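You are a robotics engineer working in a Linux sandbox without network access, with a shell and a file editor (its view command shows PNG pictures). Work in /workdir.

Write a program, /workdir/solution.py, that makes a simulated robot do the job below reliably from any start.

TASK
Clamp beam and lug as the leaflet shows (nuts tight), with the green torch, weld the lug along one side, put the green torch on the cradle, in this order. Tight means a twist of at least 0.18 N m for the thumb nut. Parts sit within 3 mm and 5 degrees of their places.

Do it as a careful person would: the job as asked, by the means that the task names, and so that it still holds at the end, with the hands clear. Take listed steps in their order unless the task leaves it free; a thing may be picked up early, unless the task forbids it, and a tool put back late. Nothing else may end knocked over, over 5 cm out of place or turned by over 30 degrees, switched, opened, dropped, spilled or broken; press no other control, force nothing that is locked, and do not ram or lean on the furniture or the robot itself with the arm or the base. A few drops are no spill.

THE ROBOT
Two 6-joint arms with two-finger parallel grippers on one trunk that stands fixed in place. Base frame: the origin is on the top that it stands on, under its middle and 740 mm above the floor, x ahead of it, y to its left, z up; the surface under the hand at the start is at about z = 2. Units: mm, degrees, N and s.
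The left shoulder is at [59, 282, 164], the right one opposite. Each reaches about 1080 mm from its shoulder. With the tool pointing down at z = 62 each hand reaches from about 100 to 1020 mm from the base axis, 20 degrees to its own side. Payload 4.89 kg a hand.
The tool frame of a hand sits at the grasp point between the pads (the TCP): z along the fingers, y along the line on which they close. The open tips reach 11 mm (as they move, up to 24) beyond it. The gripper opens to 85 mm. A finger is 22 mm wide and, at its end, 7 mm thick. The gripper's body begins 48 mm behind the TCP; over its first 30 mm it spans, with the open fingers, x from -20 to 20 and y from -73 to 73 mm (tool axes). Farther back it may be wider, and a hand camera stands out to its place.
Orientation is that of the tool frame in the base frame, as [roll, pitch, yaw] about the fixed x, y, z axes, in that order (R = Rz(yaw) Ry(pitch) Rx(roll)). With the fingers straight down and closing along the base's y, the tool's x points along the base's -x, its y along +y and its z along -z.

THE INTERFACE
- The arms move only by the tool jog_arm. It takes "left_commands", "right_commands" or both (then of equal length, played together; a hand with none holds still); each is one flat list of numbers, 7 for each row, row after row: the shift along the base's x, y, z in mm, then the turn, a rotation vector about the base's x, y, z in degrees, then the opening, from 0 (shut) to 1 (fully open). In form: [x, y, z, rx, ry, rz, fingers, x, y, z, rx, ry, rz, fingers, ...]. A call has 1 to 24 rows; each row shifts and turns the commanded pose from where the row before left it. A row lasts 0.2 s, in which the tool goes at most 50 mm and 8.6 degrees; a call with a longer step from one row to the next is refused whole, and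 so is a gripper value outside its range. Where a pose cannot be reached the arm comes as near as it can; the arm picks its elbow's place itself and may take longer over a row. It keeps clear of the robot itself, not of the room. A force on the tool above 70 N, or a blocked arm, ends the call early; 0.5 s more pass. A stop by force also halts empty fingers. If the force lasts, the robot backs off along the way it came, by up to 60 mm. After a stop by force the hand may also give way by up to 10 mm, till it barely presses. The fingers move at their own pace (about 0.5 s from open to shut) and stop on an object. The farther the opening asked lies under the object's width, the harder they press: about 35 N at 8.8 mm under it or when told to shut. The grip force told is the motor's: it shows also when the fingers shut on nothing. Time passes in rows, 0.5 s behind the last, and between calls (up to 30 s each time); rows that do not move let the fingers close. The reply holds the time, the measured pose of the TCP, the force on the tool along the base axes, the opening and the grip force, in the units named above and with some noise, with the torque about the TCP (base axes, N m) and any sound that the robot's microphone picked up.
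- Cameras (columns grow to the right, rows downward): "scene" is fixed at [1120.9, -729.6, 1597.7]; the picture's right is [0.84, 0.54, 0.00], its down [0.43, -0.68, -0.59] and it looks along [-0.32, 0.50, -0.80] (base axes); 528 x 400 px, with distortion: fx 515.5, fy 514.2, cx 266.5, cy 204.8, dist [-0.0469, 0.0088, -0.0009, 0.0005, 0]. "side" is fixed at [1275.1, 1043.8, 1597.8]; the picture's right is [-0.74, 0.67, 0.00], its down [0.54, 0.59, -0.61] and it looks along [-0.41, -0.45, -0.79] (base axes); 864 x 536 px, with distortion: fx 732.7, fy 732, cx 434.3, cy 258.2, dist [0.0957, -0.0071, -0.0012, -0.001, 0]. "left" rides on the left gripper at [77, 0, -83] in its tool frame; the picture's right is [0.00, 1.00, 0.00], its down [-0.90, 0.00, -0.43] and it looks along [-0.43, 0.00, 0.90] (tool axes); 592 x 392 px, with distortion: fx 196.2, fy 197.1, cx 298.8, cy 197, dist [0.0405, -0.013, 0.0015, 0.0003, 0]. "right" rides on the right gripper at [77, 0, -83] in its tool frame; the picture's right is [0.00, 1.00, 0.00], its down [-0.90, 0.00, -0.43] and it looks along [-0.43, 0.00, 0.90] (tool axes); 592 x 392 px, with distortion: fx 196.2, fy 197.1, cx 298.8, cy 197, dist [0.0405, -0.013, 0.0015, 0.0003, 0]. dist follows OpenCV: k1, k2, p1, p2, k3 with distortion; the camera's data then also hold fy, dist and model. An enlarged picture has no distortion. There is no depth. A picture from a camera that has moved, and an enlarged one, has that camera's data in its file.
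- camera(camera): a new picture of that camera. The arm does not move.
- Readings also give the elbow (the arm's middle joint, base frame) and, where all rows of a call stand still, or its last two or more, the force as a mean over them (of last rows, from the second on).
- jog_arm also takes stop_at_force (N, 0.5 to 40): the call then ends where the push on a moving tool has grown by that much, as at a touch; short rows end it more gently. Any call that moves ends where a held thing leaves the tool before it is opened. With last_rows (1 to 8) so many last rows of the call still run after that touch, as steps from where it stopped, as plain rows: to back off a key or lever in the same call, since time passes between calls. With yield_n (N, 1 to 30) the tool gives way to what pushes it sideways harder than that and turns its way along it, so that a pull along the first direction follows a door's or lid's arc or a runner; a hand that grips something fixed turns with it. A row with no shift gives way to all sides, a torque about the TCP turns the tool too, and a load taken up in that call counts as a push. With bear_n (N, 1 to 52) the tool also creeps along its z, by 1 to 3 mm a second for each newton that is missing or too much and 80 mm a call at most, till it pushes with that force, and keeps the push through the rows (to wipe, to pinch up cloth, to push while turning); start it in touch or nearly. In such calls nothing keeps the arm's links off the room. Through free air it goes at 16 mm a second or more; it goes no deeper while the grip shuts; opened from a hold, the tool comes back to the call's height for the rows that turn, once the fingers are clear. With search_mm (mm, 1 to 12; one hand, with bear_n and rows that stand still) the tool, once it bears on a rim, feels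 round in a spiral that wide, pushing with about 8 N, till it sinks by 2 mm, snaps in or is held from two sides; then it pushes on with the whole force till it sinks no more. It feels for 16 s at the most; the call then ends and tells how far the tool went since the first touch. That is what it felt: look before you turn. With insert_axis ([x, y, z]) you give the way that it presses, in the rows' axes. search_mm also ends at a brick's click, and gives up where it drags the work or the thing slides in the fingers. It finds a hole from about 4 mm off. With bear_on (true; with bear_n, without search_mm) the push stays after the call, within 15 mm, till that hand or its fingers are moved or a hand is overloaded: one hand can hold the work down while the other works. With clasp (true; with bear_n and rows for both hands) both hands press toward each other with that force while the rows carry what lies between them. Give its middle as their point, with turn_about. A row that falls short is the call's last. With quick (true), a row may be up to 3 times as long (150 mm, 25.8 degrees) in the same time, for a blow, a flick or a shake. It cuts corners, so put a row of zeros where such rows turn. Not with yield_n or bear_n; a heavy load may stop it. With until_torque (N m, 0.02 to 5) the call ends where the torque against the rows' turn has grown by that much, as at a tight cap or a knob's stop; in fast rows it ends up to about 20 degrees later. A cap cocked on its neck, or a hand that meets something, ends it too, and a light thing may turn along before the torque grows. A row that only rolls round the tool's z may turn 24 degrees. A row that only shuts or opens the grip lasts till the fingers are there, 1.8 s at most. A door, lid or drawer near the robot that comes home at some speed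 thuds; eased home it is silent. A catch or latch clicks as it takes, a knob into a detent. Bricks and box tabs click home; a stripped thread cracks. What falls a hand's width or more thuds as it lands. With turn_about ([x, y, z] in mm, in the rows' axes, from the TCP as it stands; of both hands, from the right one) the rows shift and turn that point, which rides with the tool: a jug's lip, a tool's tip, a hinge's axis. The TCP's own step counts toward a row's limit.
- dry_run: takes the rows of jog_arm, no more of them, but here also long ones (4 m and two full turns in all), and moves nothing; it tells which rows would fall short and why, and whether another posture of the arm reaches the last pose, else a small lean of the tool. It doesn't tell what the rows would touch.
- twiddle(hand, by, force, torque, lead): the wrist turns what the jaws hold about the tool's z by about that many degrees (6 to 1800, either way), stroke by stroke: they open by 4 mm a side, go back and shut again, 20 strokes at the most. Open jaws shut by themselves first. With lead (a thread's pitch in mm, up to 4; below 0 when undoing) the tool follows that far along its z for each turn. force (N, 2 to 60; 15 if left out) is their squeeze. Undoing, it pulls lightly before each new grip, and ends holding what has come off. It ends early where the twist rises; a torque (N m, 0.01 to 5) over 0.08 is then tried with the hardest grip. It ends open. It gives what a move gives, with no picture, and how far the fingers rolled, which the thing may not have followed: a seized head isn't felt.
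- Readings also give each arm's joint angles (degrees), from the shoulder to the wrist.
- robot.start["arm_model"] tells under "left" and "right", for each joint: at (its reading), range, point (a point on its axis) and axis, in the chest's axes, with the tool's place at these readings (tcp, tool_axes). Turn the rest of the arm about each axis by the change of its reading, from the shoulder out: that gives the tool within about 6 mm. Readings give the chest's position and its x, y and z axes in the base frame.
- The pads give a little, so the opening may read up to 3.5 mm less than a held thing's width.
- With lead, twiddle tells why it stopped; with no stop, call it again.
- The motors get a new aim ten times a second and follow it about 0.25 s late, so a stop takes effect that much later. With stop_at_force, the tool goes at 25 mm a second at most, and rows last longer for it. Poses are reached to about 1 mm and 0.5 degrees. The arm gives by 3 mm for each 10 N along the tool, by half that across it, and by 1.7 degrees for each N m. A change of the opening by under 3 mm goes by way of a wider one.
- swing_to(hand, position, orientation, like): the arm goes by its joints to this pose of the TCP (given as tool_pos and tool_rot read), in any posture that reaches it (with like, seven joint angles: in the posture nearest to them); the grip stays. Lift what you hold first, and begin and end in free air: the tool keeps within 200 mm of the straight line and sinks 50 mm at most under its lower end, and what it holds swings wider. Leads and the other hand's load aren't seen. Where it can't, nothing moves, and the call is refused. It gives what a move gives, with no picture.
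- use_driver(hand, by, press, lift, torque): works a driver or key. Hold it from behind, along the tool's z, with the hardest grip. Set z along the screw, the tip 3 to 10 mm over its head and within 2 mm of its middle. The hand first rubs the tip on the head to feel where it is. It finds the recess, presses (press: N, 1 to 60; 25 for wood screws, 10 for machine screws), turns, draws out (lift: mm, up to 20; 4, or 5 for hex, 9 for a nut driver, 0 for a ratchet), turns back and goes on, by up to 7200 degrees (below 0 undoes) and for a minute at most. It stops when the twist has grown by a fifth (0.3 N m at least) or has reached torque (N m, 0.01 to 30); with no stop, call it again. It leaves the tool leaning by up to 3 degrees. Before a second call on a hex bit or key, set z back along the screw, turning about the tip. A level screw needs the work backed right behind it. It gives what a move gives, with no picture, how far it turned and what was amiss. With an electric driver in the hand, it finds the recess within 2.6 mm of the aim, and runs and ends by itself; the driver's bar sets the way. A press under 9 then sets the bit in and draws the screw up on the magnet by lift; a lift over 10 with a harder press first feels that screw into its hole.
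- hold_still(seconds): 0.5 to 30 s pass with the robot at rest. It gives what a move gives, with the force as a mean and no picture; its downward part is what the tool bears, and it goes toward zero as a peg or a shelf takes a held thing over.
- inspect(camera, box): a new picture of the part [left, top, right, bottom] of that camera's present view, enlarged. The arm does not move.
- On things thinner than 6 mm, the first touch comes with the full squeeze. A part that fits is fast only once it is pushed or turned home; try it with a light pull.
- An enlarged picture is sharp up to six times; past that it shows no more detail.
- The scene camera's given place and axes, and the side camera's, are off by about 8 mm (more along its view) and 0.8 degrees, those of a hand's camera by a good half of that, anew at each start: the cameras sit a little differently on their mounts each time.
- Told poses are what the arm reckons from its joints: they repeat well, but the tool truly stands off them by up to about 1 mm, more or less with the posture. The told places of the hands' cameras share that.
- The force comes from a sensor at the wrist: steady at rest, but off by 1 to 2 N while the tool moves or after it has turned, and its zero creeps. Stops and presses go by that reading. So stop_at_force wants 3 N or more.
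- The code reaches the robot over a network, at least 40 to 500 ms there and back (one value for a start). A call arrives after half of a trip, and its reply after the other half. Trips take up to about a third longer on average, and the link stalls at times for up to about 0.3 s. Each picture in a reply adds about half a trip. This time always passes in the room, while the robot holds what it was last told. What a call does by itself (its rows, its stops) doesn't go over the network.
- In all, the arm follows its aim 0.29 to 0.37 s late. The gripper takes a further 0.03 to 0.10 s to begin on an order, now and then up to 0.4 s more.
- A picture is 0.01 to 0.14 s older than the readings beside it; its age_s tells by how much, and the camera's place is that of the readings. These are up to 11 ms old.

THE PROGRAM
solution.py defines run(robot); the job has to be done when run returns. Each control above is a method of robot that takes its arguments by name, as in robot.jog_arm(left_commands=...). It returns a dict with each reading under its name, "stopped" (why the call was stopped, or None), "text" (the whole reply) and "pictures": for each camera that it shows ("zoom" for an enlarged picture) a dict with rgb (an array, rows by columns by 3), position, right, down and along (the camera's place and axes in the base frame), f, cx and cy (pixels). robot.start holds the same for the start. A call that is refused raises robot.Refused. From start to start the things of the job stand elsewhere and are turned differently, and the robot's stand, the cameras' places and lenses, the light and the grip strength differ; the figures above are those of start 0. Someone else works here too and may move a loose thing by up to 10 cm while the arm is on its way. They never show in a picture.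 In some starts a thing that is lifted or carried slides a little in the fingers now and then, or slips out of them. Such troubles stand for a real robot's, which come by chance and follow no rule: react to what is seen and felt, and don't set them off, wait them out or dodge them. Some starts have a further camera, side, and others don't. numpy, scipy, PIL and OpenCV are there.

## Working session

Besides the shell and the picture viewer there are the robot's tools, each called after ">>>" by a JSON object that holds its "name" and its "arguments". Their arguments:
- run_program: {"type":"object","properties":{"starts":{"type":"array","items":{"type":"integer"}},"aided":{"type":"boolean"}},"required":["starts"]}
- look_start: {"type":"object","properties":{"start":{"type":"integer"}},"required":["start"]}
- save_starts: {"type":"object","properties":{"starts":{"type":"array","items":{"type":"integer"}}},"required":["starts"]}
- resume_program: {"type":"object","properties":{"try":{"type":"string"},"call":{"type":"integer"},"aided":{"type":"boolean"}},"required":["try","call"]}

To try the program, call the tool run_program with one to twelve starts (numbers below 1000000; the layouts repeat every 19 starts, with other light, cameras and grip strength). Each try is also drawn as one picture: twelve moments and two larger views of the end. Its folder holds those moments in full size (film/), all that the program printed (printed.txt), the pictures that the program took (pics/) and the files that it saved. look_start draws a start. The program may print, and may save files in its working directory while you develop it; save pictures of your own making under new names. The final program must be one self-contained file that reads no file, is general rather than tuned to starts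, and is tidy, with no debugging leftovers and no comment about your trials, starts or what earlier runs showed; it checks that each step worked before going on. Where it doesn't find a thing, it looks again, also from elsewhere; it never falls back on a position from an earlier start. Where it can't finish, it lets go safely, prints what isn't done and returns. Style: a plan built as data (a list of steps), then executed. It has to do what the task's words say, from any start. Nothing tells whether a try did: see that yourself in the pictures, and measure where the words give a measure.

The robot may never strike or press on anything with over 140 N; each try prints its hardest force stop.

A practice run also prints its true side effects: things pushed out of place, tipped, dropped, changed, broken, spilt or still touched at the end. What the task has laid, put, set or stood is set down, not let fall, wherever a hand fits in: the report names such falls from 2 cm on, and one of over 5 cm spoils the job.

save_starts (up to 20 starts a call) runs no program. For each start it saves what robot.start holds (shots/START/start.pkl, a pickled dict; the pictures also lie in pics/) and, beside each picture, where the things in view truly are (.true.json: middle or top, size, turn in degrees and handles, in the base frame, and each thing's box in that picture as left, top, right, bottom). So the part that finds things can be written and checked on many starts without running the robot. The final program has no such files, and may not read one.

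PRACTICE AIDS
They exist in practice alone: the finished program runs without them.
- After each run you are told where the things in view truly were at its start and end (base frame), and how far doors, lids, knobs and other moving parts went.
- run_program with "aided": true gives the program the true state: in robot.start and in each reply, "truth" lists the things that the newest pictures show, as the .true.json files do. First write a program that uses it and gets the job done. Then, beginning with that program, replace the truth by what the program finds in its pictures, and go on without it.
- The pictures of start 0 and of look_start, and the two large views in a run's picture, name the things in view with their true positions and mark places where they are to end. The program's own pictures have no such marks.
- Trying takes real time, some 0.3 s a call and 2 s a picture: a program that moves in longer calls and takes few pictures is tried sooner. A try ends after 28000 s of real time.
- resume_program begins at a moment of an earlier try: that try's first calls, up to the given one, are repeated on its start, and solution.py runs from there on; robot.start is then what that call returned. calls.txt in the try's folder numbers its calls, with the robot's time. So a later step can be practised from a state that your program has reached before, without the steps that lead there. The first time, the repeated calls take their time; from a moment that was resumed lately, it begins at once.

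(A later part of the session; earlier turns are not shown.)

```bash
cd /workdir && cat src/e_arm.py src/f_rig.py
```

```text
# ---------------------------------------------------------------- the arms

FULL_OPENING = 85
UPPER_ARM, FOREARM, WRIST, HAND = 425, 392, 100, 242
SHOULDER_ASIDE, ELBOW_ASIDE, WRIST_ASIDE = 138, 7, 134
REST_JOINTS = np.array([2, -34, 101, 77, 90, 2.0])
POINTING_DOWN = np.diag([-1.0, 1, -1])


def tip_reach(opening):
    """How far the finger tips stand out beyond the TCP."""
    return np.sqrt(57.15 ** 2 - (opening / 2 - 4.9) ** 2) - 32


def hand_balls(opening):
    """Balls (x, y, z, radius) in the tool frame that make up the hand; the last three are its camera."""
    pad, tip = opening / 2, tip_reach(opening)
    finger = [(x, pad + 3.7, tip - back, 3.7) for x in (-7.3, 0, 7.3) for back in (3.7, 11, 19, 27, 34)]
    finger += [(x, pad + y, tip - 1, 1) for x in (-10, 10) for y in (1, 6)]
    for x in (-5, 5):
        finger += [(x, pad + 8, tip - 27, 7), (x, pad + 11, tip - 39, 9), (x, pad + 21, tip - 50, 11),
                   (x, pad / 2 + 40, tip / 2 - 61, 11), (x, 50 + pad / 5, -66 - pad / 2, 12),
                   (2 * x, pad / 2 + 11, tip / 2 - 61, 10)]
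    finger = np.array(finger)
    body = [(0, 12, -100, 38), (0, -12, -100, 38), (0, 0, -135, 42), (0, 0, -175, 42),
            (55, 0, -120, 22), (83, 9, -96, 28), (83, -9, -96, 28)]
    return np.vstack([finger, finger * [1, -1, 1, 1], body])


def chain(start, end, radius, count):
    shares = np.linspace(0, 1, count)[:, None]
    centres = start[:, None] + shares * (end - start)[:, None]
    return np.concatenate([centres, np.full((*centres.shape[:2], 1), radius)], axis=2)


def ball_gaps(a, b):
    """The narrowest gap between two sets of balls, for each posture."""
    between = np.linalg.norm(a[..., :, None, :3] - b[..., None, :, :3], axis=-1)
    return (between - a[..., :, None, 3] - b[..., None, :, 3]).min((-2, -1))


class Arm:
    """One arm's geometry and newest readings. The left arm is worked out as a mirrored right arm."""

    SHOULDER_BALLS, UPPER_BALLS, LINK_BALLS = 3, 14, 35

    def __init__(self, side, start):
        model = start["arm_model"][side]
        self.side = side
        self.base = np.add(start["chest position"], model["point"][0])
        self.mirror = np.array([1, 1 if side == "right" else -1, 1])
        limits = np.delete(model["range"], 2, axis=0)
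        self.low = np.maximum(limits[:, 0] + 4, [-55, -50, 22, 15, 28, -180])
        self.high = np.minimum(limits[:, 1] - 4, [75, 80, 148, 190, 152, 180])
        self.held = self.grip = self.held_width = self.held_from = None
        self.read(start)
        self.asked_opening = min(self.opening, FULL_OPENING)

    def read(self, reply):
        def reading(name):
            return np.array(reply[f"{self.side}_{name}"], float)

        self.pose = pose(reading("tool_pos"), Rotation.from_euler("xyz", reading("tool_rot"), degrees=True).as_matrix())
        self.force, self.torque = reading("contact_force"), reading("wrist_torque")
        self.opening, self.squeeze = float(reading("opening")), float(reading("grasp_force"))
        self.joints = self.joints_for(self.pose)[0]

    def joints_for(self, frames):
        """Joint angles, elbow up, for tool poses; NaN where out of reach."""
        frames = np.reshape(frames, (-1, 4, 4))
        tool_x, tool_z = frames[:, :3, 0] * self.mirror, frames[:, :3, 2] * self.mirror
        wrist = (frames[:, :3, 3] - self.base) * self.mirror - HAND * tool_z
        with np.errstate(invalid="ignore"):
            swing = np.arctan2(wrist[:, 1], wrist[:, 0]) - np.arcsin(WRIST_ASIDE / np.hypot(*wrist[:, :2].T))
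            ahead = np.outer(np.cos(swing), X) + np.outer(np.sin(swing), Y)
            lean = np.arccos(np.clip(np.sum(tool_z * np.cross(Z, ahead), axis=1), -1, 1))
            pitch = np.arctan2(-np.sum(tool_z * ahead, axis=1), -tool_z[:, 2])
            out, up = np.sum(wrist * ahead, axis=1) - WRIST * np.cos(pitch), wrist[:, 2] + WRIST * np.sin(pitch)
            elbow = np.arccos((out ** 2 + up ** 2 - UPPER_ARM ** 2 - FOREARM ** 2) / (2 * UPPER_ARM * FOREARM))
        lift = np.arctan2(out, up) - np.arctan2(FOREARM * np.sin(elbow), UPPER_ARM + FOREARM * np.cos(elbow))
        back = np.outer(np.sin(pitch), Z) - np.cos(pitch)[:, None] * ahead
        roll = np.arctan2(np.sum(tool_x * np.cross(tool_z, back), axis=1), np.sum(tool_x * back, axis=1))
        return np.degrees(np.column_stack([swing, lift, elbow, lift + elbow - pitch, lean, roll]))

    def allows(self, joints):
        return np.all((joints >= self.low) & (joints <= self.high), axis=-1)

    def posture(self, joints):
        """Tool poses and the balls of the links, from the shoulder out, for rows of joint angles."""
        swing, lift, elbow, bend, lean, roll = np.radians(np.reshape(joints, (-1, 6))).T[..., None]
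        ahead = np.cos(swing) * X + np.sin(swing) * Y
        aside = np.cross(Z, ahead)
        upper = UPPER_ARM * (np.sin(lift) * ahead + np.cos(lift) * Z)
        fore = upper + FOREARM * (np.sin(lift + elbow) * ahead + np.cos(lift + elbow) * Z)
        pitch = lift + elbow - bend
        back = np.sin(pitch) * Z - np.cos(pitch) * ahead
        wrist = fore + WRIST_ASIDE * aside - WRIST * back
        tool_z = np.cos(lean) * aside - np.sin(lean) * (np.sin(pitch) * ahead + np.cos(pitch) * Z)
        tool_x = np.cos(roll) * back + np.sin(roll) * np.cross(tool_z, back)
        balls = np.concatenate([chain(100 * aside, 160 * aside, 61, 2),
                                chain(SHOULDER_ASIDE * aside, upper + SHOULDER_ASIDE * aside, 52, 12),
                                chain(upper + 20 * aside, upper + 140 * aside, 60, 3),
                                chain(upper + ELBOW_ASIDE * aside, fore + ELBOW_ASIDE * aside, 42, 10),
                                chain(fore - 15 * aside, fore + 90 * aside, 45, 3),
                                chain(wrist + 115 * back, wrist + 40 * back, 45, 3),
                                chain(wrist - 18 * tool_z, wrist + 25 * tool_z, 45, 2)], axis=1)
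        balls[..., :3] = balls[..., :3] * self.mirror + self.base
        frames = np.tile(np.eye(4), (len(balls), 1, 1))
        frames[:, :3, 3] = (wrist + HAND * tool_z) * self.mirror + self.base
        frames[:, :3, 0], frames[:, :3, 2] = tool_x * self.mirror, tool_z * self.mirror
        frames[:, :3, 1] = np.cross(frames[:, :3, 2], frames[:, :3, 0])
        return frames, balls

    def balls(self, joints=None, opening=None, held=None):
        """The links, the hand and a held thing (posed in the tool frame) as balls, for each row of joint angles."""
        frames, links = self.posture(self.joints if joints is None else joints)
        hand = hand_balls(self.opening if opening is None else opening)
        if held is not None:
            points = apply(held.pose, held.solid.points[::max(1, len(held.solid.points) // 150)])
            hand = np.vstack([hand, np.pad(points, ((0, 0), (0, 1)))])
        placed = np.tile(hand, (len(frames), 1, 1))
        placed[..., :3] = hand[:, :3] @ frames[:, :3, :3].transpose(0, 2, 1) + frames[:, None, :3, 3]
        return np.concatenate([links, placed], axis=1)


# ---------------------------------------------------------------- the robot, and what it knows of the bench

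ROW_SHIFT, ROW_TURN, ROW_SECONDS, ROWS_IN_CALL = 45, 7.5, 0.2, 24
TRAVEL_ROOM = 22


def calls_along(frames, pace):
    """Cuts a way into calls that start and end gently. Each is a list of shifts and turns."""
    lengths = [max(gap(a, b) / np.array([ROW_SHIFT, ROW_TURN])) / pace + 1e-9 for a, b in zip(frames, frames[1:])]
    marks = np.cumsum([0, *lengths])
    calls = int(np.ceil(marks[-1] / (ROWS_IN_CALL - 2)))
    count = int(np.ceil(marks[-1] / calls)) + 2
    speeds = np.tile([min(k + 1, count - k, 3) for k in range(count)], calls)
    places = np.interp(np.cumsum([0, *speeds]) / speeds.sum() * marks[-1], marks, np.arange(len(marks)))
    before = np.minimum(places.astype(int), len(frames) - 2)
    stops = [blend(frames[k], frames[k + 1], place - k) for k, place in zip(before, places)]
    rows = [[*(b[:3, 3] - a[:3, 3]), *spin_of(b[:3, :3] @ a[:3, :3].T)] for a, b in zip(stops, stops[1:])]
    return [rows[k:k + count] for k in range(0, len(rows), count)]


def filled_in(postures):
    """The postures with others in between, a finger's width apart."""
    legs = [np.linspace(a, b, int(np.max(np.abs(b - a) / [1, 1, 1.5, 3, 3, 6])) + 2)[1:]
            for a, b in zip(postures, postures[1:])]
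    return np.vstack([postures[0], *legs])


class Rig:
    """Moves the arms round the known things, and takes pictures."""

    def __init__(self, robot):
        self.robot = robot
        self.arms = {side: Arm(side, robot.start) for side in ("left", "right")}
        self.finders = {camera: View(camera, picture, []) for camera, picture in robot.start["pictures"].items()}
        self.eyes = {side: inverse(arm.pose) @ self.finders[side].told for side, arm in self.arms.items()}
        self.mounts = {camera: np.eye(4) for camera in self.finders}
        self.things = []
        self.fitted = []
        self.homes = {}

    def other(self, arm):
        return self.arms["left" if arm.side == "right" else "right"]

    def all_but(self, *things):
        return [thing for thing in self.things if thing not in things]

    def one(self, name):
        return next(thing for thing in self.things if thing.name == name)

    def call(self, control, **arguments):
        reply = getattr(self.robot, control)(**arguments)
        for arm in self.arms.values():
            arm.read(reply)
            if arm.held:
                arm.held.pose = arm.pose @ arm.grip
        return reply

    # ------------------------------------------------------------ pictures

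    def robot_balls(self):
        return np.vstack([arm.balls()[0] for arm in self.arms.values()])

    def finder(self, camera):
        """The camera's whole field as it stands now, without a new picture."""
        view = self.finders[camera]
        if camera in self.arms:
            view.told = self.arms[camera].pose @ self.eyes[camera]
        view.robot_balls = self.robot_balls()
        return view.mounted(self.mounts[camera])

    def look(self, camera, point=None, radius=0):
        """A picture of what lies within the radius of a point, or else of the field beside the fingers."""
        finder = self.finder(camera)
        middle, half = finder.size * [0.5, 0.34], finder.size * 0.34
        if point is not None:
            around = finder.project(point + radius * np.vstack([finder.pose[:3, 1], -finder.pose[:3, 1]]))[0]
            half = finder.size / 2 * np.clip(np.ptp(around[:, 1]) / finder.size[1], 1 / 6, 1)
            middle = np.clip(around.mean(0), half, finder.size - half)
        reply = self.robot.inspect(camera=camera, box=np.append(middle - half, middle + half).round(1).tolist())
        return View(camera, reply["pictures"]["zoom"], finder.robot_balls).mounted(self.mounts[camera])

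    def views_of(self, thing, margin=20):
        """Close pictures of a thing from each camera that has it in sight."""
        others = self.all_but(thing)
        points = apply(thing.pose, thing.solid.points)
        return [self.look(camera, thing.middle, thing.solid.radius + margin) for camera in self.finders
                if self.finder(camera).shows(points, others).mean() > 0.3]

    # ------------------------------------------------------------ room

    def room(self, arm, joints, opening=None, held=None, things=None, other_joints=None):
        """The least room round an arm's links, round its hand and round a held thing, for each posture."""
        balls, others = arm.balls(joints, opening, held), self.other(arm).balls(other_joints)
        hand_end = Arm.LINK_BALLS + len(hand_balls(0))
        room = room_around(balls, things or self.all_but(arm.held))
        to_other = ball_gaps(balls[:, balls[0, :, 3] > 11], others[:, others[0, :, 3] > 11])
        to_itself = ball_gaps(balls[:, hand_end - 3:hand_end], balls[:, :Arm.LINK_BALLS - 5])
        links = np.min([room[:, Arm.SHOULDER_BALLS:Arm.LINK_BALLS].min(1), to_other - 10, to_itself + 10], axis=0)
        return np.array([links, room[:, Arm.LINK_BALLS:hand_end].min(1), room[:, hand_end:].min(1, initial=40)])

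    def way_to(self, arm, goal):
        """Postures that lead from where the arm stands to the goal posture, clear of everything known."""
        held = arm.held.at(arm.grip) if arm.held else None
        start = arm.joints
        needed = np.minimum(self.room(arm, [start, goal], held=held) - 1, TRAVEL_ROOM)
        ends = arm.posture([start, goal])[0]
        top = ends[:, 2, 3].max()
        rng = np.random.default_rng(0)
        detours = [np.empty((0, 6))]
        for height in top + np.array([0, 40, 80, 130, 200, 280]):
            raised = arm.joints_for([shifted(end, (height - end[2, 3]) * Z) for end in ends])
            detours += [raised[:1], raised[1:], raised]
        for spread in np.repeat([8, 16, 28], 15):
            shares = np.sort(rng.uniform(size=(2, 1)), axis=0)
            middles = start + shares * (goal - start)
            middles[:, 1:5] += rng.uniform(0, 0.7) * (REST_JOINTS - middles)[:, 1:5]
            detours.append(middles + spread * rng.normal(size=6) * [0.5, 0.5, 0.5, 1, 1, 0])
        for detour in detours:
            if arm.allows(detour).all() and np.all(detour[:, 0] >= min(start[0], goal[0], 0) - 0.5):
                way = filled_in([start, *detour, goal])
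                rising = 0.7 * np.arange(len(way))
                least = np.minimum(np.minimum(needed[:, :1] + rising, needed[:, 1:] + rising[::-1]), TRAVEL_ROOM)
                if all(np.all(self.room(arm, way[::n], held=held) >= least[:, ::n]) for n in (7, 1)):
                    return way
        raise Trouble(f"no clear way for the {arm.side} arm")

    # ------------------------------------------------------------ moves

    def jog(self, rows, **options):
        """Plays shifts and turns, given for each arm that is to move."""
        commands = {f"{arm.side}_commands": [round(float(value), 4) for row in own
                                             for value in (*row, arm.asked_opening / FULL_OPENING)]
                    for arm, own in rows.items()}
        return self.call("jog_arm", **commands, **options)

    def follow(self, arm, frames, pace=1.0, **options):
        """Moves the tool through the poses. Tells why it was stopped, if it was."""
        for rows in calls_along([arm.pose, *frames], pace):
            stopped = self.jog({arm: rows}, **options)["stopped"]
            self.check_hold(arm)
            if stopped:
                return stopped
        return None

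    def check_hold(self, arm):
        if arm.held and arm.opening < arm.held_width - 3:
            name, arm.held = arm.held.name, None
            raise Trouble(f"the {name} slipped out of the fingers")

    def move(self, arm, goal, pace=0.5):
        """Goes straight to a pose, with nothing expected in the way."""
        stopped = self.follow(arm, [goal], pace)
        if stopped or gap(arm.pose, goal)[0] > 6:
            raise Trouble(f"the {arm.side} arm did not arrive ({stopped})")

    def settle(self, arm, goal):
        """Goes straight to a pose and takes out what is left of the miss."""
        self.move(arm, goal, 0.3)
        for _ in range(3):
            distance, angle = gap(arm.pose, goal)
            if distance > 0.3 or angle > 0.2:
                self.move(arm, blend(arm.pose, goal, 0.8))

    def feel_to(self, arm, goal, force, speed):
        """Creeps to a pose, in mm a second, or till the tool meets something. Gives how far short it stopped."""
        way = unit(goal[:3, 3] - arm.pose[:3, 3])
        self.follow(arm, [goal], speed * ROW_SECONDS / ROW_SHIFT, stop_at_force=force)
        return (goal[:3, 3] - arm.pose[:3, 3]) @ way

    def set_fingers(self, arm, opening):
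        arm.asked_opening = min(opening, FULL_OPENING)
        self.jog({arm: np.zeros((1, 6))})

    def travel(self, arm, goal):
        """Goes through free air to a posture."""
        if not arm.allows(goal):
            raise Trouble(f"a place is out of the {arm.side} arm's reach")
        frames = arm.posture(self.way_to(arm, goal))[0]
        stopped = self.follow(arm, frames[1:], 0.7 if arm.held else 1.0)
        if stopped or gap(arm.pose, frames[-1])[0] > 8:
            raise Trouble(f"the {arm.side} arm did not arrive ({stopped})")

    def park(self, arm):
        if np.abs(arm.joints - REST_JOINTS).max() > 3:
            self.travel(arm, REST_JOINTS)
```

```bash
cd /workdir && cat src/g_survey.py src/h_grasps.py; cat dev/load.py dev/build.py dev/draw.py dev/x1.py; cat /tmp/b.py
```

```text
# ---------------------------------------------------------------- looking the bench over

SURE, PLAUSIBLE = 0.58, 0.45
HAND_MOUNT_PLAY = np.array([5, 5, 6, 0.6, 0.6, 0.6])
FIXED_MOUNT_PLAY = np.array([8, 8, 18, 0.9, 0.9, 0.9])
VIEW_PLAY = (0.3, 0.3, 0.3, 0.04, 0.04, 0.04)
PARTS = ("beam", "shoe", "shoe", "strap", "strap", "nut", "nut", "lug", "torch")


def station(position, yaw, lean=(0, 0, 0)):
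    return pose(position, spin(lean) @ spin(yaw * Z) @ POINTING_DOWN)


STATIONS = {"left": [station((540, 380, 290), -90, (18, 0, 0)), station((530, 320, 290), 80, (18, 0, 0)),
                     station((590, 270, 290), 160, (0, 8, 0))],
            "right": [station((540, -150, 300), -90), station((550, -130, 300), 90, (-5, 0, 0)),
                      station((500, 130, 290), 90, (20, 0, 0)), station((590, 70, 290), 150, (12, 8, 0))]}


def by_edges(levels, period, colour=None, rest=np.eye(4)):
    return lambda rig, views, thing: standing_guesses(views, thing.solid, levels, period, colour, rest)


def by_paint(colour):
    def guesses(rig, views, thing):
        others = rig.all_but(thing)
        blobs = [blob for blob in colour_blobs(views, colour, others)[:3] if len(blob) > 100]
        for blob in blobs:
            yield from tumbled_guesses(views, thing.solid, colour, blob, others)
    return guesses


def by_host(host, offset):
    return lambda rig, views, thing: [rig.one(host).pose @ turn_by(yaw) @ offset for yaw in (0, 180)]


def turn_by(yaw):
    return pose(rotation=spin(yaw * Z))


def on_its_side(height):
    return pose(height * Z, spin(90 * X))


SEARCHES = {
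    "leaflet": (LEAFLET, [by_edges([0, 265], 360)]),
    "card": (CARD, [by_edges([0, 169], 360)]),
    "welder": (WELDER, [by_edges([16, 278], 180, "red")]),
    "board": (BOARD, [by_edges([14, 28], 360)]),
    "holder": (HOLDER, [by_edges([8, 26], 180)]),
    "cradle": (CRADLE, [by_edges([4], 180)]),
    "beam": (BEAM, [by_edges([floor + 80], 180, rest=pose(floor * Z)) for floor in (0, PLATE_TOP)]
             + [by_edges([floor + 46], 180, rest=on_its_side(floor + 23)) for floor in (0, PLATE_TOP)]),
    "shoe": (SHOE, [by_paint("blue")]),
    "strap": (STRAP, [by_paint("yellow")]),
    "nut": (NUT, [by_edges([floor + NUT_HEIGHT], 1, "brass", pose(floor * Z)) for floor in (0, PLATE_TOP, 14)]),
    "lug": (LUG, [by_host("holder", LUG_IN_HOLDER)]
            + [by_edges([floor + 6], 360, rest=on_its_side(floor + 3)) for floor in (0, PLATE_TOP)]),
    "torch": (TORCH, [by_host("cradle", TORCH_IN_CRADLE), by_paint("green")]),
}


def find(rig, views, thing):
    """Searches the pictures for a thing, and notes it among the known things if it is there."""
    guesses = (guess for search in SEARCHES[thing.name][1] for guess in search(rig, views, thing))
    if thing.pose is not None:
        guesses = itertools.chain([thing.pose], guesses)
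    score, found = best_fit(views, thing, guesses, FREE if thing.name in PARTS else STANDING, rig.all_but(thing), SURE)
    if score > PLAUSIBLE:
        thing.pose = found
        rig.things = [*rig.all_but(thing), thing]
    return score > PLAUSIBLE


def bench_views(rig):
    """The bench, half by half, from the fixed cameras."""
    return [rig.look(camera, np.array([450, y, 70]), 350)
            for camera in rig.finders if camera not in rig.arms for y in (-90, 380)]


def tour(rig, offset=(0, 0, 0)):
    """Pictures of the bench from all cameras, those on the hands at several stations."""
    for side in ("right", "left"):
        rig.arms[side].asked_opening = FULL_OPENING
        rig.park(rig.arms[side])
    views = [rig.look("left"), rig.look("right"), *bench_views(rig)]
    for side, stations in STATIONS.items():
        arm = rig.arms[side]
        for frame in stations:
            rig.travel(arm, arm.joints_for(shifted(frame, offset * arm.mirror))[0])
            views.append(rig.look(side))
        rig.park(arm)
    return views


def find_all(rig, views, things):
    """Finds the things, if need be with further pictures from elsewhere."""
    for offset in (None, (0, 0, 0), (40, 40, 30), (-50, 10, 20)):
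        if offset and things:
            views = views[-8:] + tour(rig, offset)
        things = [thing for thing in things if not find(rig, views, thing)]
    if things:
        raise Trouble(f"the {things[0].name} is nowhere to be seen")


def calibrate(rig, views, landmarks, share):
    """Works out how the cameras sit on their mounts, from things that stand level on the bench."""
    plays = {camera: share * (HAND_MOUNT_PLAY if camera in rig.arms else FIXED_MOUNT_PLAY) for camera in rig.mounts}
    corrections = fit(views, dict.fromkeys(landmarks, STANDING), others=rig.things, reaches=(6, 5, 4, 3, 2, 1.5, 1, 1),
                      view_play=VIEW_PLAY, mount_plays=plays)
    rig.mounts = {camera: mount @ corrections[camera] for camera, mount in rig.mounts.items()}
    for view in views:
        view.mounted(rig.mounts[view.camera])


def survey(rig):
    """Finds the plate, tunes the cameras on it, and then finds everything else."""
    rig.things = []
    views = tour(rig)
    plate = Thing("plate", PLATE, standing_guesses(views[:1], PLATE, [PLATE_TOP], 180)[0])
    calibrate(rig, views, [plate], 1)
    if support(views, plate)[0] < SURE:
        rig.mounts = dict.fromkeys(rig.mounts, np.eye(4))
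        raise Trouble("the plate is nowhere to be seen")
    rig.things.append(plate)
    for name in ("leaflet", "card", "board"):
        find(rig, views, Thing(name, SEARCHES[name][0], None))
    calibrate(rig, views, [thing for thing in rig.things if thing.name in ("plate", "board")], 0.3)
    find(rig, views, Thing("welder", WELDER, None))
    find_all(rig, views, [Thing(name, SEARCHES[name][0], None) for name in ("holder", "cradle")])
    find_all(rig, views, [Thing(name, SEARCHES[name][0], None) for name in PARTS])
    rig.homes = {thing.name: thing.pose for thing in rig.things}


# ---------------------------------------------------------------- choosing arm, grasp and place

APPROACH = pose(-70 * Z)
DETOUR_COST = 4


@dataclass
class Grasp:
    """The tool's pose in the thing's frame. Only a precise grasp is good for fitting the thing into its seat."""
    pose: np.ndarray
    width: float
    cost: float
    precise: bool


def grasps_at(point, closing, width, depth, leans, cost=0.0, precise=True):
    """Grasps with the tips so deep past a point, leaning about the closing line, with the camera on either side."""
    grasps = []
    for lean, side in itertools.product(leans, (closing, -closing)):
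        along = spin(lean * closing) @ -Z
        axes = np.column_stack([np.cross(side, along), side, along])
        grasps.append(Grasp(pose(point + (depth - tip_reach(width)) * along, axes), width, cost, precise))
    return grasps


def beside_plate(rest, yaws):
    return [pose([x, y, 0]) @ turn_by(yaw) @ rest for x in (-170, -85, 0, 85, 170) for y in (-170, 170) for yaw in yaws]


@dataclass
class Kind:
    """How a part is handled. Its seat and its stops for a change of grip are poses in the plate's frame."""
    grasps: list
    seat: np.ndarray
    lead_in: float
    stops: list = field(default_factory=list)
    turns: tuple = (0,)


BEAM_TOP = PLATE_TOP + POST_TOP
KINDS = {
    "shoe": Kind(grasps_at((-18, 0, 66), Y, 30, 16, (0, 15, -15, 30, -30))
                 + grasps_at((-13, 0, 62), Y, 30, 14, (35, 45, 55, 65, 80, 90), 0.1)
                 + grasps_at((-18, 0, 62), Y, 30, 14, (-45, -60), 0.1)
                 + grasps_at((-18.4, 0, 68), X, 34.8, 16, (0, 20, -20), 0.3)
                 + grasps_at((-18.4, 0, 66), X, 34.8, 8, (45, -45), 0.5),
                 pose([-100, 0, PLATE_TOP]), PIN_LENGTH,
                 [pose([x, y, PLATE_TOP]) @ turn_by(yaw) for x, y, yaws in (
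                     (-150, 0, (0, 180)), (150, 0, (0, 180)), (0, 0, (0, 180)), (-125, -25, (90, -90)),
                     (125, 25, (90, -90))) for yaw in yaws]),
    "beam": Kind(grasps_at((0, 0, 77), Y, 46, 17, (0, 15, -15, 30, -30)), pose((PLATE_TOP + SHOE_FLOOR) * Z), 80),
    "strap": Kind(grasps_at((0, 0, 3), Y, 41, 9, (0,)) + grasps_at((0, 0, 3), Y, 41, 7, (10, -10), 0.1)
                  + grasps_at((0, 0, 3), Y, 41, 5, (25, -25), 0.8)
                  + grasps_at((72, 0, 38), Y, 22, 14, (0, 20, -20, 40, -40), 0.5, False)
                  + grasps_at((79.5, 0, 41), X, 37, 2, (35, -35, 50, -50, 130, -130), 1, False)
                  + grasps_at((0, 0, 0), Y, 41, 9, (180, 150, -150, 120, -120, 60, -60), 2, False),
                  pose([STUD_X - 100, 0, BEAM_TOP]), STUD_TOP - POST_TOP,
                  beside_plate(pose([-41, 0, 12.2], spin(9.6 * Y)), (0, 90, 180, 270))),
    "nut": Kind(grasps_at((0, 0, 10.5), Y, 29, 6, (0,))[:1], pose([STUD_X - 100, 0, PLATE_TOP + STUD_TOP]), 0,
                beside_plate(np.eye(4), (0,)), tuple(range(0, 360, 30))),
    "lug": Kind(grasps_at((0, 0, 68), Y, 6, 16, (0, 15, -15, 30, -30, 42, -42))
                + grasps_at((0, 0, 42), X, 64, -9, (45, -45), 1, False), pose(BEAM_TOP * Z), FORK_TOP),
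}


@dataclass
class Stance:
    """A hand at a thing, wherever the thing is or is to go."""
    cost: float
    place: np.ndarray = None
    opening: float = 0


@dataclass
class Transfer:
    arm: Arm
    thing: Thing
    grasp: Grasp
    take: Stance
    leave: Stance
    final: bool
    cost: float


def crowding(room, least, ample):
    """A cost that grows from nothing where there is ample room to no end where there is too little."""
    return np.inf if room < least else 3 * (max(ample - room, 0) / (ample - least)) ** 2


def shoulder_push(rig, arm, joints):
    """How far the shoulder would shove a sign in these postures."""
    return -room_around(arm.posture(joints)[1][:, :Arm.SHOULDER_BALLS], rig.things, 0).min()


def best_stance(rig, arm, thing, place, grasp):
    kind = KINDS[thing.name]
    best = Stance(np.inf)
    for frame in (place @ turn_by(yaw) for yaw in kind.turns):
        tool = frame @ grasp.pose
        joints = arm.joints_for([tool, blend(tool, tool @ APPROACH, 0.3), tool @ APPROACH,
                                 shifted(tool, (kind.lead_in + 40) * Z)])
        lean = angle_between(tool[:3, 2], -Z)
        if lean > 62 or not arm.allows(joints).all():
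            continue
        cost = (lean / 45) ** 2 + 0.3 * (joints[0, 5] / 170) ** 2 + shoulder_push(rig, arm, joints) / 30
        for spare, extra in ((9, 0), (5, 0.3)):
            opening = min(grasp.width + 2 * spare, FULL_OPENING)
            links, hand, _ = rig.room(arm, joints, opening, None, rig.all_but(thing), REST_JOINTS).min(1)
            total = cost + extra + crowding(links, 2, 22) + crowding(hand, 1, 7)
            if total < best.cost:
                best = Stance(total, frame, opening)
            if hand >= 7 or links < 2:
                break
    return best


def free_seats(rig, name):
    seats = [rig.one("plate").pose @ turn_by(yaw) @ KINDS[name].seat for yaw in (0, 180)]
    return [seat for seat in seats
            if not any(thing.name == name and gap(thing.pose, seat)[0] < 30 for thing in rig.fitted)]


def free_stops(rig, thing):
    if thing.name == "lug":
        return by_host("holder", LUG_IN_HOLDER)(rig, [], thing)
    stops = [rig.one("plate").pose @ stop for stop in KINDS[thing.name].stops]
    others = rig.all_but(thing, *[rig.one("plate")] * (thing.name == "shoe"))
    return [stop for stop in stops
            if min(other.solid.distance(apply(inverse(other.pose) @ stop, thing.solid.points)).min()
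                   for other in others) > 10]


def choose_transfer(rig, name):
    """The best way to bring a loose part of this name to a seat, or else to a stop on the way there."""
    grasps = KINDS[name].grasps
    stances = {}

    def stance(arm, thing, place, grasp):
        key = arm.side, id(thing), place.tobytes(), id(grasp)
        if key not in stances:
            stances[key] = best_stance(rig, arm, thing, place, grasp)
        return stances[key]

    def transfers(thing, origin, goals, final, later=0.0):
        for arm, grasp in itertools.product(rig.arms.values(), grasps):
            if (grasp.precise or not final) and stance(arm, thing, origin, grasp).cost < np.inf:
                for goal in goals:
                    take, leave = stance(arm, thing, origin, grasp), stance(arm, thing, goal, grasp)
                    yield Transfer(arm, thing, grasp, take, leave, final, grasp.cost + take.cost + leave.cost + later)

    loose = [thing for thing in rig.things if thing.name == name and thing not in rig.fitted]
    seats = free_seats(rig, name)
    options = [option for thing in loose for option in transfers(thing, thing.pose, seats, True)]
    if min([option.cost for option in options], default=np.inf) > DETOUR_COST + 1.5:
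        for thing in loose:
            for stop in free_stops(rig, thing):
                later = min([option.cost for option in transfers(thing, stop, seats, True)], default=np.inf)
                options += transfers(thing, thing.pose, [stop], False, DETOUR_COST + later)
    best = min(options, key=lambda option: option.cost, default=None)
    if best is None or best.cost == np.inf:
        raise Trouble(f"no hand can take the {name} as it lies")
    return best
import pickle,time,glob,json,sys
for _f in sorted(glob.glob('/workdir/src/*.py')): exec(compile(open(_f).read(),_f,'exec'))
exec(open('/workdir/dev/draw.py').read())
class Fake:
    def __init__(s,start): s.start=start
def start_of(s): return pickle.load(open(f'/workdir/shots/{s}/start.pkl','rb'))
def truth_of(s):
    seen={}
    for f in glob.glob(f'/workdir/shots/{s%19}/pics/*.true.json'):
        for t in json.load(open(f))['things']: seen[(t['name'],tuple(t.get('centre',t.get('top'))))]=t
    return [t for k,t in sorted(seen.items())]
def survey_of(run):
    d=pickle.load(open(f'{run}/survey.pkl','rb'))
    rig=Rig(Fake(d['start']))
    for a in rig.arms.values(): a.joints=REST_JOINTS.copy(); a.pose=a.posture(REST_JOINTS)[0][0]
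    return rig,[View(e['camera'],e['picture'],e['balls']).mounted(np.eye(4)) for e in d['log']]
def versus(t,s,key):
    T=min([x for x in truth_of(s) if key in x['name']],key=lambda x:np.linalg.norm(np.array(x['centre'])-t.middle))
    return f"{(t.middle-T['centre']).round(1)} yaw {wrap(heading(t.pose)+180-T['yaw']):.0f} tilt {angle_between(t.pose[:3,2],Z):.0f}/{T['tilt']}"
def world(run):
    rig,views=survey_of(run)
    rig.mounts,T=pickle.load(open(run+'/world.pkl','rb'))
    rig.things=[Thing(n,PLATE if n=='plate' else SEARCHES[n][0],p) for n,p in T]
    for v in views: v.mounted(rig.mounts[v.camera])
    return rig,views
def tell(m):
    a,b=m.take.place@m.grasp.pose,m.leave.place@m.grasp.pose
    return f"{m.thing.name} {m.thing.middle[:2].round()} {m.arm.side[0]} w{m.grasp.width:.0f} {'' if m.final else 'STOP'} to {m.leave.place[:2,3].round()} cost {m.cost:.1f} ({m.take.cost:.1f} {m.leave.cost:.1f}) lean {angle_between(a[:3,2],-Z):.0f} {angle_between(b[:3,2],-Z):.0f}"
"""build.py [tail.py ...]: concatenates src/*.py and the given dev tails into solution.py"""
import sys,glob
text=''.join(open(f).read() for f in sorted(glob.glob('/workdir/src/*.py')))
for f in sys.argv[1:]:
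    text+='\n\n'+(open(f).read() if f.endswith('.py') else f+'\n')
open('/workdir/solution.py','w').write(text)
compile(text,'solution.py','exec')
print(len(text.split('\n')),'lines')
np.set_printoptions(precision=2,suppress=True,linewidth=160)
def draw(v,things,others=(),sc=1,label=''):
    im=cv2.resize(v.rgb[...,::-1],None,fx=sc,fy=sc,interpolation=cv2.INTER_CUBIC).copy()
    for t in things:
        i=v.visible_edges(t,[*things,*others])
        if not len(i): continue
        px,_=v.project(apply(t.pose,t.solid.points[i]))
        _,_,m,c,ps=v.match_edges(t,i,0.8)
        for p,ok in zip(px,(np.abs(m)<np.maximum(0.8,1.1*ps))&(c>0.25)):
            cv2.circle(im,tuple((((p+0.5)*sc-0.5)*16).round().astype(int)),14,(0,255,0) if ok else (0,0,255),-1,cv2.LINE_AA,4)
    cv2.putText(im,label,(4,14),0,0.5,(255,0,255),1)
    return im
def sheet(ims,cols=3,out='/workdir/dev/t.png',sc=1):
    H=min(i.shape[0] for i in ims); W=int(H*1.51)
    o=[]
    for i in ims:
        k=min(H/i.shape[0],W/i.shape[1])*sc
        if abs(k-1)>0.02: i=cv2.resize(i,None,fx=k,fy=k,interpolation=cv2.INTER_AREA)
        c=np.zeros((int(H*sc),int(W*sc),3),np.uint8); i=i[:c.shape[0],:c.shape[1]]; c[:i.shape[0],:i.shape[1]]=i; o.append(c)
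    while len(o)%cols: o.append(o[0]*0)
    cv2.imwrite(out,np.vstack([np.hstack(o[i:i+cols]) for i in range(0,len(o),cols)]))
def tri(obs):
    A=np.zeros((3,3));b=np.zeros(3)
    for v,p in obs:
        d=v.rays(np.array(p,float)); M=np.eye(3)-np.outer(d,d); A+=M;b+=M@v.pose[:3,3]
    return np.linalg.solve(A,b)
def onz(v,p,z):
    d=v.rays(np.array(p,float)); return v.pose[:3,3]+d*(z-v.pose[2,3])/d[2]
def tool(position, yaw, lean=(0,0,0)):
    return pose(position, spin(lean) @ spin(yaw * Z) @ POINTING_DOWN)
STATIONS = [("left", tool((540, 380, 290), -90, (18, 0, 0))), ("left", tool((530, 320, 290), 80, (18,0,0))), ("left", tool((590, 270, 290), 160, (0,8,0))),
            ("right", tool((540, -150, 300), -90)), ("right", tool((550, -130, 300), 90, (-5,0,0))), ("right", tool((500, 130, 290), 90, (20, 0, 0))), ("right", tool((590, 70, 290), 150, (12,8,0)))]
def run(robot):
    import pickle
    rig = Rig(robot)
    log = []
    def keep(v):
        log.append(dict(camera=v.camera, balls=v.robot_balls, picture=dict(rgb=v.rgb, f=v.focal, cx=v.centre[0], cy=v.centre[1],
            position=v.told[:3, 3], right=v.told[:3, 0], down=v.told[:3, 1], along=v.told[:3, 2])))
    for side in ("right", "left"):
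        rig.park(rig.arms[side])
    for camera in rig.finders:
        if camera in rig.arms:
            keep(rig.look(camera))
        else:
            for y in (-90, 380):
                keep(rig.look(camera, np.array([450, y, 70]), 350))
    last = None
    for side, frame in STATIONS:
        arm = rig.arms[side]
        rig.park(rig.other(arm))
        rig.travel(arm, arm.joints_for(frame)[0])
        a = arm.pose
        rig.call("hold_still", seconds=0.5)
        print(side, np.round(gap(a, frame), 2), np.round(gap(a, arm.pose), 2), np.round(arm.pose[:3,3]-frame[:3,3],1))
        keep(rig.look(side))
    rig.park(arm)
    pickle.dump(dict(start=robot.start, log=log), open("survey.pkl", "wb"))
exec(open('/workdir/dev/load.py').read())
for run in sorted(glob.glob('runs/007*'))[int(sys.argv[1])::2]:
    rig,views=world(run)
    if not rig.things: continue
    print(run)
    for name in ('shoe','shoe','beam','strap','strap','nut','nut','lug'):
        for k in range(3):
            t=time.time()
            try: m=choose_transfer(rig,name)
            except Trouble as e: print('   ',e); break
            if name in('shoe','strap') or m.cost>3.5: print('   ',tell(m),f'{time.time()-t:.0f}s')
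            m.thing.pose=m.leave.place
            if m.final: rig.fitted.append(m.thing); break
```

View /workdir/start0/pics/000_side.png

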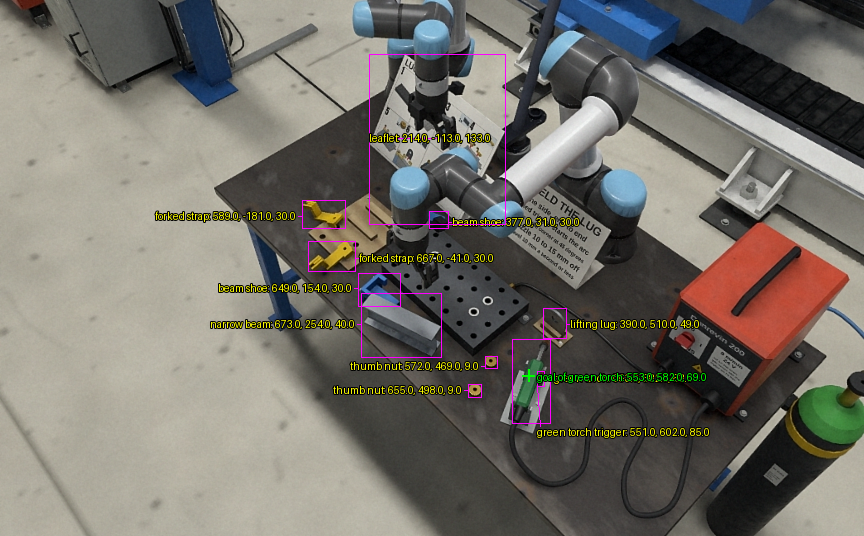

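```bash
cd /workdir && head -c 9000 dev/layouts.txt; ls runs/007_start19 runs/007_start19/pics runs/002_start0/pics pics; cat dev/par.sh
```

```text
START 0 [653.6, 281.7, 272.0] [384.8, 53.0, 355.6] [0.1, 0.0, 163.9] ['scene', 'right', 'left', 'side']
    beam shoe (377.0, 31.0, 30.0) [60.0, 68.0, 116.0] -69.0 90 [0.0, 60.0] 
    beam shoe (649.0, 154.0, 30.0) [60.0, 68.0, 116.0] -83.0 90 [0.0, 60.0] 
    cradle (553.0, 582.0, 69.0) [80.0, 300.0] 115.0 None None 
    forked strap (589.0, -181.0, 30.0) [114.0, 41.0, 58.0] 104.0 23 [-19.0, 79.0] 
    forked strap (667.0, -41.0, 30.0) [114.0, 41.0, 58.0] 172.0 23 [-19.0, 79.0] 
    green torch (553.0, 582.0, 63.0) [30.0, 259.0, 75.0] 115.0 0 [25.0, 101.0] 
    green torch trigger (551.0, 602.0, 85.0) None None None None [0.42, -0.91, 0.0]
    leaflet (214.0, -113.0, 133.0) [420.0, 193.0, 265.0] 87.0 0 [0.0, 265.0] 
    lifting lug (390.0, 510.0, 49.0) [64.0, 6.0, 82.0] 90.0 0 [8.0, 90.0] 
    narrow beam (673.0, 254.0, 40.0) [200.0, 46.0, 80.0] 107.0 0 [0.0, 80.0] 
    thumb nut (572.0, 469.0, 9.0) [29.0, 29.0, 17.0] 76.0 0 [0.0, 17.0] 
    thumb nut (655.0, 498.0, 9.0) [29.0, 29.0, 17.0] -53.0 0 [0.0, 17.0] 
START 1 [653.7, 281.8, 272.4] [474.2, -22.2, 282.1] [-0.0, -0.0, 164.1] ['scene', 'right', 'left', 'side']
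    beam shoe (596.0, -191.0, 59.0) [60.0, 68.0, 116.0] 103.0 4 [-1.0, 119.0] 
    beam shoe (675.0, -179.0, 54.0) [60.0, 68.0, 116.0] -176.0 20 [-10.0, 119.0] 
    cradle (553.0, 582.0, 69.0) [80.0, 300.0] 115.0 None None 
    forked strap (376.0, 45.0, 24.0) [114.0, 41.0, 58.0] -29.0 10 [-14.0, 62.0] 
    forked strap (474.0, -102.0, 47.0) [114.0, 41.0, 58.0] -83.0 0 [18.0, 76.0] 
    green torch (553.0, 582.0, 63.0) [30.0, 259.0, 75.0] 115.0 0 [25.0, 101.0] 
    green torch trigger (551.0, 602.0, 85.0) None None None None [0.42, -0.91, 0.0]
    leaflet (173.0, -66.0, 133.0) [420.0, 193.0, 265.0] 85.0 0 [0.0, 265.0] 
    lifting lug (390.0, 510.0, 49.0) [64.0, 6.0, 82.0] 90.0 0 [8.0, 90.0] 
    narrow beam (644.0, 142.0, 40.0) [200.0, 46.0, 80.0] 108.0 0 [0.0, 80.0] 
    thumb nut (683.0, 303.0, 9.0) [29.0, 29.0, 17.0] -129.0 0 [0.0, 17.0] 
    thumb nut (707.0, 404.0, 9.0) [29.0, 29.0, 17.0] 6.0 0 [0.0, 17.0] 
START 2 [288.4, 260.9, 323.7] [474.6, -12.5, 320.6] [0.1, -0.0, 164.0] ['scene', 'right', 'left', 'side']
    beam shoe (409.0, -149.0, 59.0) [60.0, 68.0, 116.0] 39.0 3 [-1.0, 120.0] 
    beam shoe (619.0, -331.0, 30.0) [60.0, 68.0, 116.0] -148.0 90 [0.0, 60.0] 
    bench welder switch (296.0, 682.0, 188.0) None None None None [-1.0, 0.0, 0.0]
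    cradle (553.0, 482.0, 69.0) [80.0, 300.0] 115.0 None None 
    forked strap (365.0, 12.0, 24.0) [114.0, 41.0, 58.0] -88.0 10 [-14.0, 62.0] 
    forked strap (652.0, -63.0, 24.0) [114.0, 41.0, 58.0] -12.0 10 [-14.0, 62.0] 
    green torch (553.0, 482.0, 63.0) [30.0, 259.0, 75.0] 115.0 0 [25.0, 101.0] 
    green torch trigger (551.0, 502.0, 85.0) None None None None [0.42, -0.91, 0.0]
    leaflet (187.0, -142.0, 133.0) [420.0, 193.0, 265.0] 90.0 0 [0.0, 265.0] 
    lifting lug (390.0, 410.0, 49.0) [64.0, 6.0, 82.0] 90.0 0 [8.0, 90.0] 
    narrow beam (632.0, 192.0, 40.0) [200.0, 46.0, 80.0] 90.0 0 [0.0, 80.0] 
    thumb nut (650.0, 351.0, 9.0) [29.0, 29.0, 17.0] -50.0 0 [0.0, 17.0] 
    thumb nut (711.0, 336.0, 9.0) [29.0, 29.0, 17.0] 136.0 0 [0.0, 17.0] 
    weld card (191.0, 230.0, 84.0) [270.0, 117.0, 169.0] 90.0 0 [0.0, 169.0] 
START 3 [653.4, 281.5, 272.4] [475.4, 12.5, 286.7] [0.0, -0.1, 164.0] ['scene', 'right', 'left', 'side']
    beam shoe (610.0, -119.0, 61.0) [60.0, 68.0, 116.0] 90.0 0 [3.0, 119.0] 
    beam shoe (614.0, 105.0, 33.0) [60.0, 68.0, 116.0] -160.0 92 [-3.0, 69.0] 
    cradle (553.0, 582.0, 69.0) [80.0, 300.0] 115.0 None None 
    forked strap (395.0, -105.0, 24.0) [114.0, 41.0, 58.0] -113.0 10 [-14.0, 62.0] 
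    forked strap (539.0, -123.0, 47.0) [114.0, 41.0, 58.0] -92.0 0 [18.0, 76.0] 
    green torch (553.0, 582.0, 63.0) [30.0, 259.0, 75.0] 115.0 0 [25.0, 101.0] 
    green torch trigger (551.0, 602.0, 85.0) None None None None [0.42, -0.91, 0.0]
    leaflet (197.0, -92.0, 133.0) [420.0, 193.0, 265.0] 101.0 0 [0.0, 265.0] 
    lifting lug (390.0, 510.0, 49.0) [64.0, 6.0, 82.0] 90.0 0 [8.0, 90.0] 
    narrow beam (669.0, 273.0, 40.0) [200.0, 46.0, 80.0] -107.0 0 [0.0, 80.0] 
    thumb nut (554.0, 479.0, 9.0) [29.0, 29.0, 17.0] 109.0 0 [0.0, 17.0] 
    thumb nut (695.0, 109.0, 9.0) [29.0, 29.0, 17.0] 125.0 0 [0.0, 17.0] 
START 4 [282.4, 266.7, 331.8] [474.1, 14.0, 316.4] [0.1, -0.0, 164.0] ['scene', 'right', 'left', 'side']
    beam shoe (659.0, -260.0, 61.0) [60.0, 68.0, 116.0] 174.0 0 [3.0, 119.0] 
    beam shoe (671.0, -70.0, 60.0) [60.0, 68.0, 116.0] -74.0 4 [-1.0, 120.0] 
    bench welder switch (296.0, 682.0, 188.0) None None None None [-1.0, 0.0, 0.0]
    cradle (553.0, 482.0, 69.0) [80.0, 300.0] 115.0 None None 
    forked strap (374.0, -47.0, 24.0) [114.0, 41.0, 58.0] -72.0 10 [-14.0, 62.0] 
    forked strap (396.0, -198.0, 24.0) [114.0, 41.0, 58.0] -148.0 10 [-14.0, 62.0] 
    green torch (553.0, 482.0, 63.0) [30.0, 259.0, 75.0] 115.0 0 [25.0, 101.0] 
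    green torch trigger (551.0, 502.0, 85.0) None None None None [0.42, -0.91, 0.0]
    leaflet (184.0, -143.0, 133.0) [420.0, 193.0, 265.0] 91.0 0 [0.0, 265.0] 
    lifting lug (390.0, 410.0, 49.0) [64.0, 6.0, 82.0] 90.0 0 [8.0, 90.0] 
    narrow beam (686.0, 89.0, 40.0) [200.0, 46.0, 80.0] 97.0 0 [0.0, 80.0] 
    thumb nut (648.0, 283.0, 9.0) [29.0, 29.0, 17.0] -74.0 0 [0.0, 17.0] 
    thumb nut (693.0, 439.0, 9.0) [29.0, 29.0, 17.0] 23.0 0 [0.0, 17.0] 
    weld card (191.0, 230.0, 84.0) [270.0, 117.0, 169.0] 90.0 0 [0.0, 169.0] 
START 5 [265.4, 283.6, 314.1] [473.6, 28.6, 252.0] [0.2, -0.0, 164.0] ['scene', 'right', 'left', 'side']
    beam shoe (421.0, 27.0, 30.0) [60.0, 68.0, 116.0] -152.0 90 [0.0, 60.0] 
    beam shoe (681.0, -14.0, 59.0) [60.0, 68.0, 116.0] -151.0 4 [-1.0, 120.0] 
    cradle (553.0, 582.0, 69.0) [80.0, 300.0] 115.0 None None 
    forked strap (552.0, -32.0, 47.0) [114.0, 41.0, 58.0] -23.0 4 [14.0, 80.0] 
    forked strap (635.0, -152.0, 33.0) [114.0, 41.0, 58.0] -32.0 0 [4.0, 62.0] 
    green torch (553.0, 582.0, 63.0) [30.0, 259.0, 75.0] 115.0 0 [25.0, 101.0] 
    leaflet (205.0, -67.0, 133.0) [420.0, 193.0, 265.0] 88.0 0 [0.0, 265.0] 
    lifting lug (390.0, 510.0, 49.0) [64.0, 6.0, 82.0] 90.0 0 [8.0, 90.0] 
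    narrow beam (697.0, 254.0, 40.0) [200.0, 46.0, 80.0] -96.0 0 [0.0, 80.0] 
    thumb nut (637.0, 446.0, 9.0) [29.0, 29.0, 17.0] -50.0 0 [0.0, 17.0] 
    thumb nut (713.0, 578.0, 9.0) [29.0, 29.0, 17.0] -36.0 0 [0.0, 17.0] 
    weld card (191.0, 330.0, 84.0) [270.0, 117.0, 169.0] 90.0 0 [0.0, 169.0] 
START 6 [653.5, 282.2, 272.1] [387.9, 25.0, 351.1] [0.1, -0.1, 164.1] ['scene', 'right', 'left', 'side']
    beam shoe (680.0, 28.0, 59.0) [60.0, 68.0, 116.0] -150.0 4 [-1.0, 119.0] 
    beam shoe (687.0, -134.0, 59.0) [60.0, 68.0, 116.0] 136.0 3 [-1.0, 119.0] 
    cradle (553.0, 582.0, 69.0) [80.0, 300.0] 115.0 None None 
    forked strap (403.0, 1.0, 24.0) [114.0, 41.0, 58.0] 84.0 10 [-14.0, 62.0] 
    forked strap (544.0, -111.0, 47.0) [114.0, 41.0, 58.0] -168.0 0 [18.0, 76.0] 
    green torch (553.0, 582.0, 63.0) [30.0, 259.0, 75.0] 115.0 0 [25.0, 101.0] 
    green torch trigger (551.0, 602.0, 85.0) None None None None [0.42, -0.91, 0.0]
    leaflet (196.0, -66.0, 133.0) [420.0, 193.0, 265.0] 95.0 0 [0.0, 265.0] 
    lifting lug (390.0, 510.0, 49.0) [64.0, 6.0, 82.0] 90.0 0 [8.0, 90.0] 
    narrow beam (641.0, 244.0, 40.0) [200.0, 46.0, 80.0] 94.0 0 [0.0, 80.0] 
    thumb nut (563.0, 451.0, 9.0) [29.0, 29.0, 17.0] 12.0 0 [0.0, 17.0] 
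    thumb nut (660.0, 481.0, 9.0) [29.0, 29.0, 17.0] -175.0 0 [0.0, 17.0] 
START 7 [653.1, 282.4, 272.0] [387.1, 24.8, 357.0] [0.1, -0.1, 164.0] ['scene', 'right', 'left', 'side']
    beam shoe (397.0, -168.0, 30.0) [60.0, 68.0, 116.0] -76.0 90 [0.0, 60.0] 
    beam shoe (610.0, -84.0, 61.0) [60.0, 68.0, 116.0] 90.0 0 [3.0, 119.0] 
    cradle (553.0, 533.0, 69.0) [80.0, 300.0] 115.0 None None 
    forked strap (356.0, 257.0, 24.0) [114.0, 41.0, 58.0] -88.0 10 [-14.0, 62.0] 
    forked strap (470.0, -94.0, 47.0) [114.0, 41.0, 58.0] 90.0 1 [18.0, 77.0] 
    green torch (553.0, 533.0, 63.0) [30.0, 259.0, 75.0] 115.0 0 [25.0, 101.0] 
    green torch trigger (551.0, 552.0, 85.0) None None None None [0.42, -0.91, 0.0]
    leaflet (180.0, -118.0, 133.0) [420.0, 193.0, 265.0] 92.0 0 [0.0, 265.0] 
    lifting lug (390.0, 460.0, 49.0) [64.0, 6.0, 82.0] 90.0 0 [8.0, 90.0] 
    narrow beam (663.0, 68.0, 40.0) [200.0, 46.0, 80.0] 86.0 0 [0.0, 80.0] 
    thumb nut (459.0, 480.0, 9.0) [29.0, 29.0, 17.0] 17.0 0 [0.0, 17.0] 
    thumb nut (642.0, 347.0, 9.0) [29.0, 29.0, 17.0] 116.0 0 [0.0, 17.0] 
    weld card (191.0, 280.0, 84.0) [270.0, 117.0, 169.0] 90.0 0 [0.0, 169.0] 
START 8 [653.5, 281.4, 272.3] [388.5, 1.1, 344.7] [-0.0, 0.0, 164.1] ['scene', 'right', 'left', 'side']
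    beam shoe (628.0, 98.0, 30.0) [60.0, 68.0, 116.0] -83.0 90 [0.0, 60.0] 
    beam shoe (683.0, -189.0, 30.0) [60.0, 68.0, 116.0] 75.0 90 [0.0, 60.0] 
    cradle (553.0, 582.0, 69.0) [80.0, 300.0] 115.0 None None 
    forked strap (302.0, 342.0, 24.0) [114.0, 41.0, 58.pics:

runs/002_start0/pics:
000_left.json
000_left.png
000_right.json
000_right.png
000_scene.json
000_scene.png
000_side.json
000_side.png
001_zoom.json
001_zoom.png
002_zoom.json
002_zoom.png
003_zoom.json
003_zoom.png
004_zoom.json
004_zoom.png
005_zoom.json
005_zoom.png
006_zoom.json
006_zoom.png

runs/007_start19:
cal.pkl
calls.txt
film
film.png
parts.pkl
pics
printed.txt
solution.py
standing.pkl
survey.pkl
world.pkl

runs/007_start19/pics:
000_left.json
000_left.png
000_right.json
000_right.png
000_scene.json
000_scene.png
000_side.json
000_side.png
004_zoom.json
004_zoom.png
005_zoom.json
005_zoom.png
006_zoom.json
006_zoom.png
007_zoom.json
007_zoom.png
008_zoom.json
008_zoom.png
009_zoom.json
009_zoom.png
013_zoom.json
013_zoom.png
018_zoom.json
018_zoom.png
022_zoom.json
022_zoom.png
027_zoom.json
027_zoom.png
033_zoom.json
033_zoom.png
037_zoom.json
037_zoom.png
040_zoom.json
040_zoom.png
export OMP_NUM_THREADS=1 OPENBLAS_NUM_THREADS=1; python $1 0 $2 > /tmp/o0 & python $1 1 $2 > /tmp/o1; wait; cat /tmp/o0 /tmp/o1
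```

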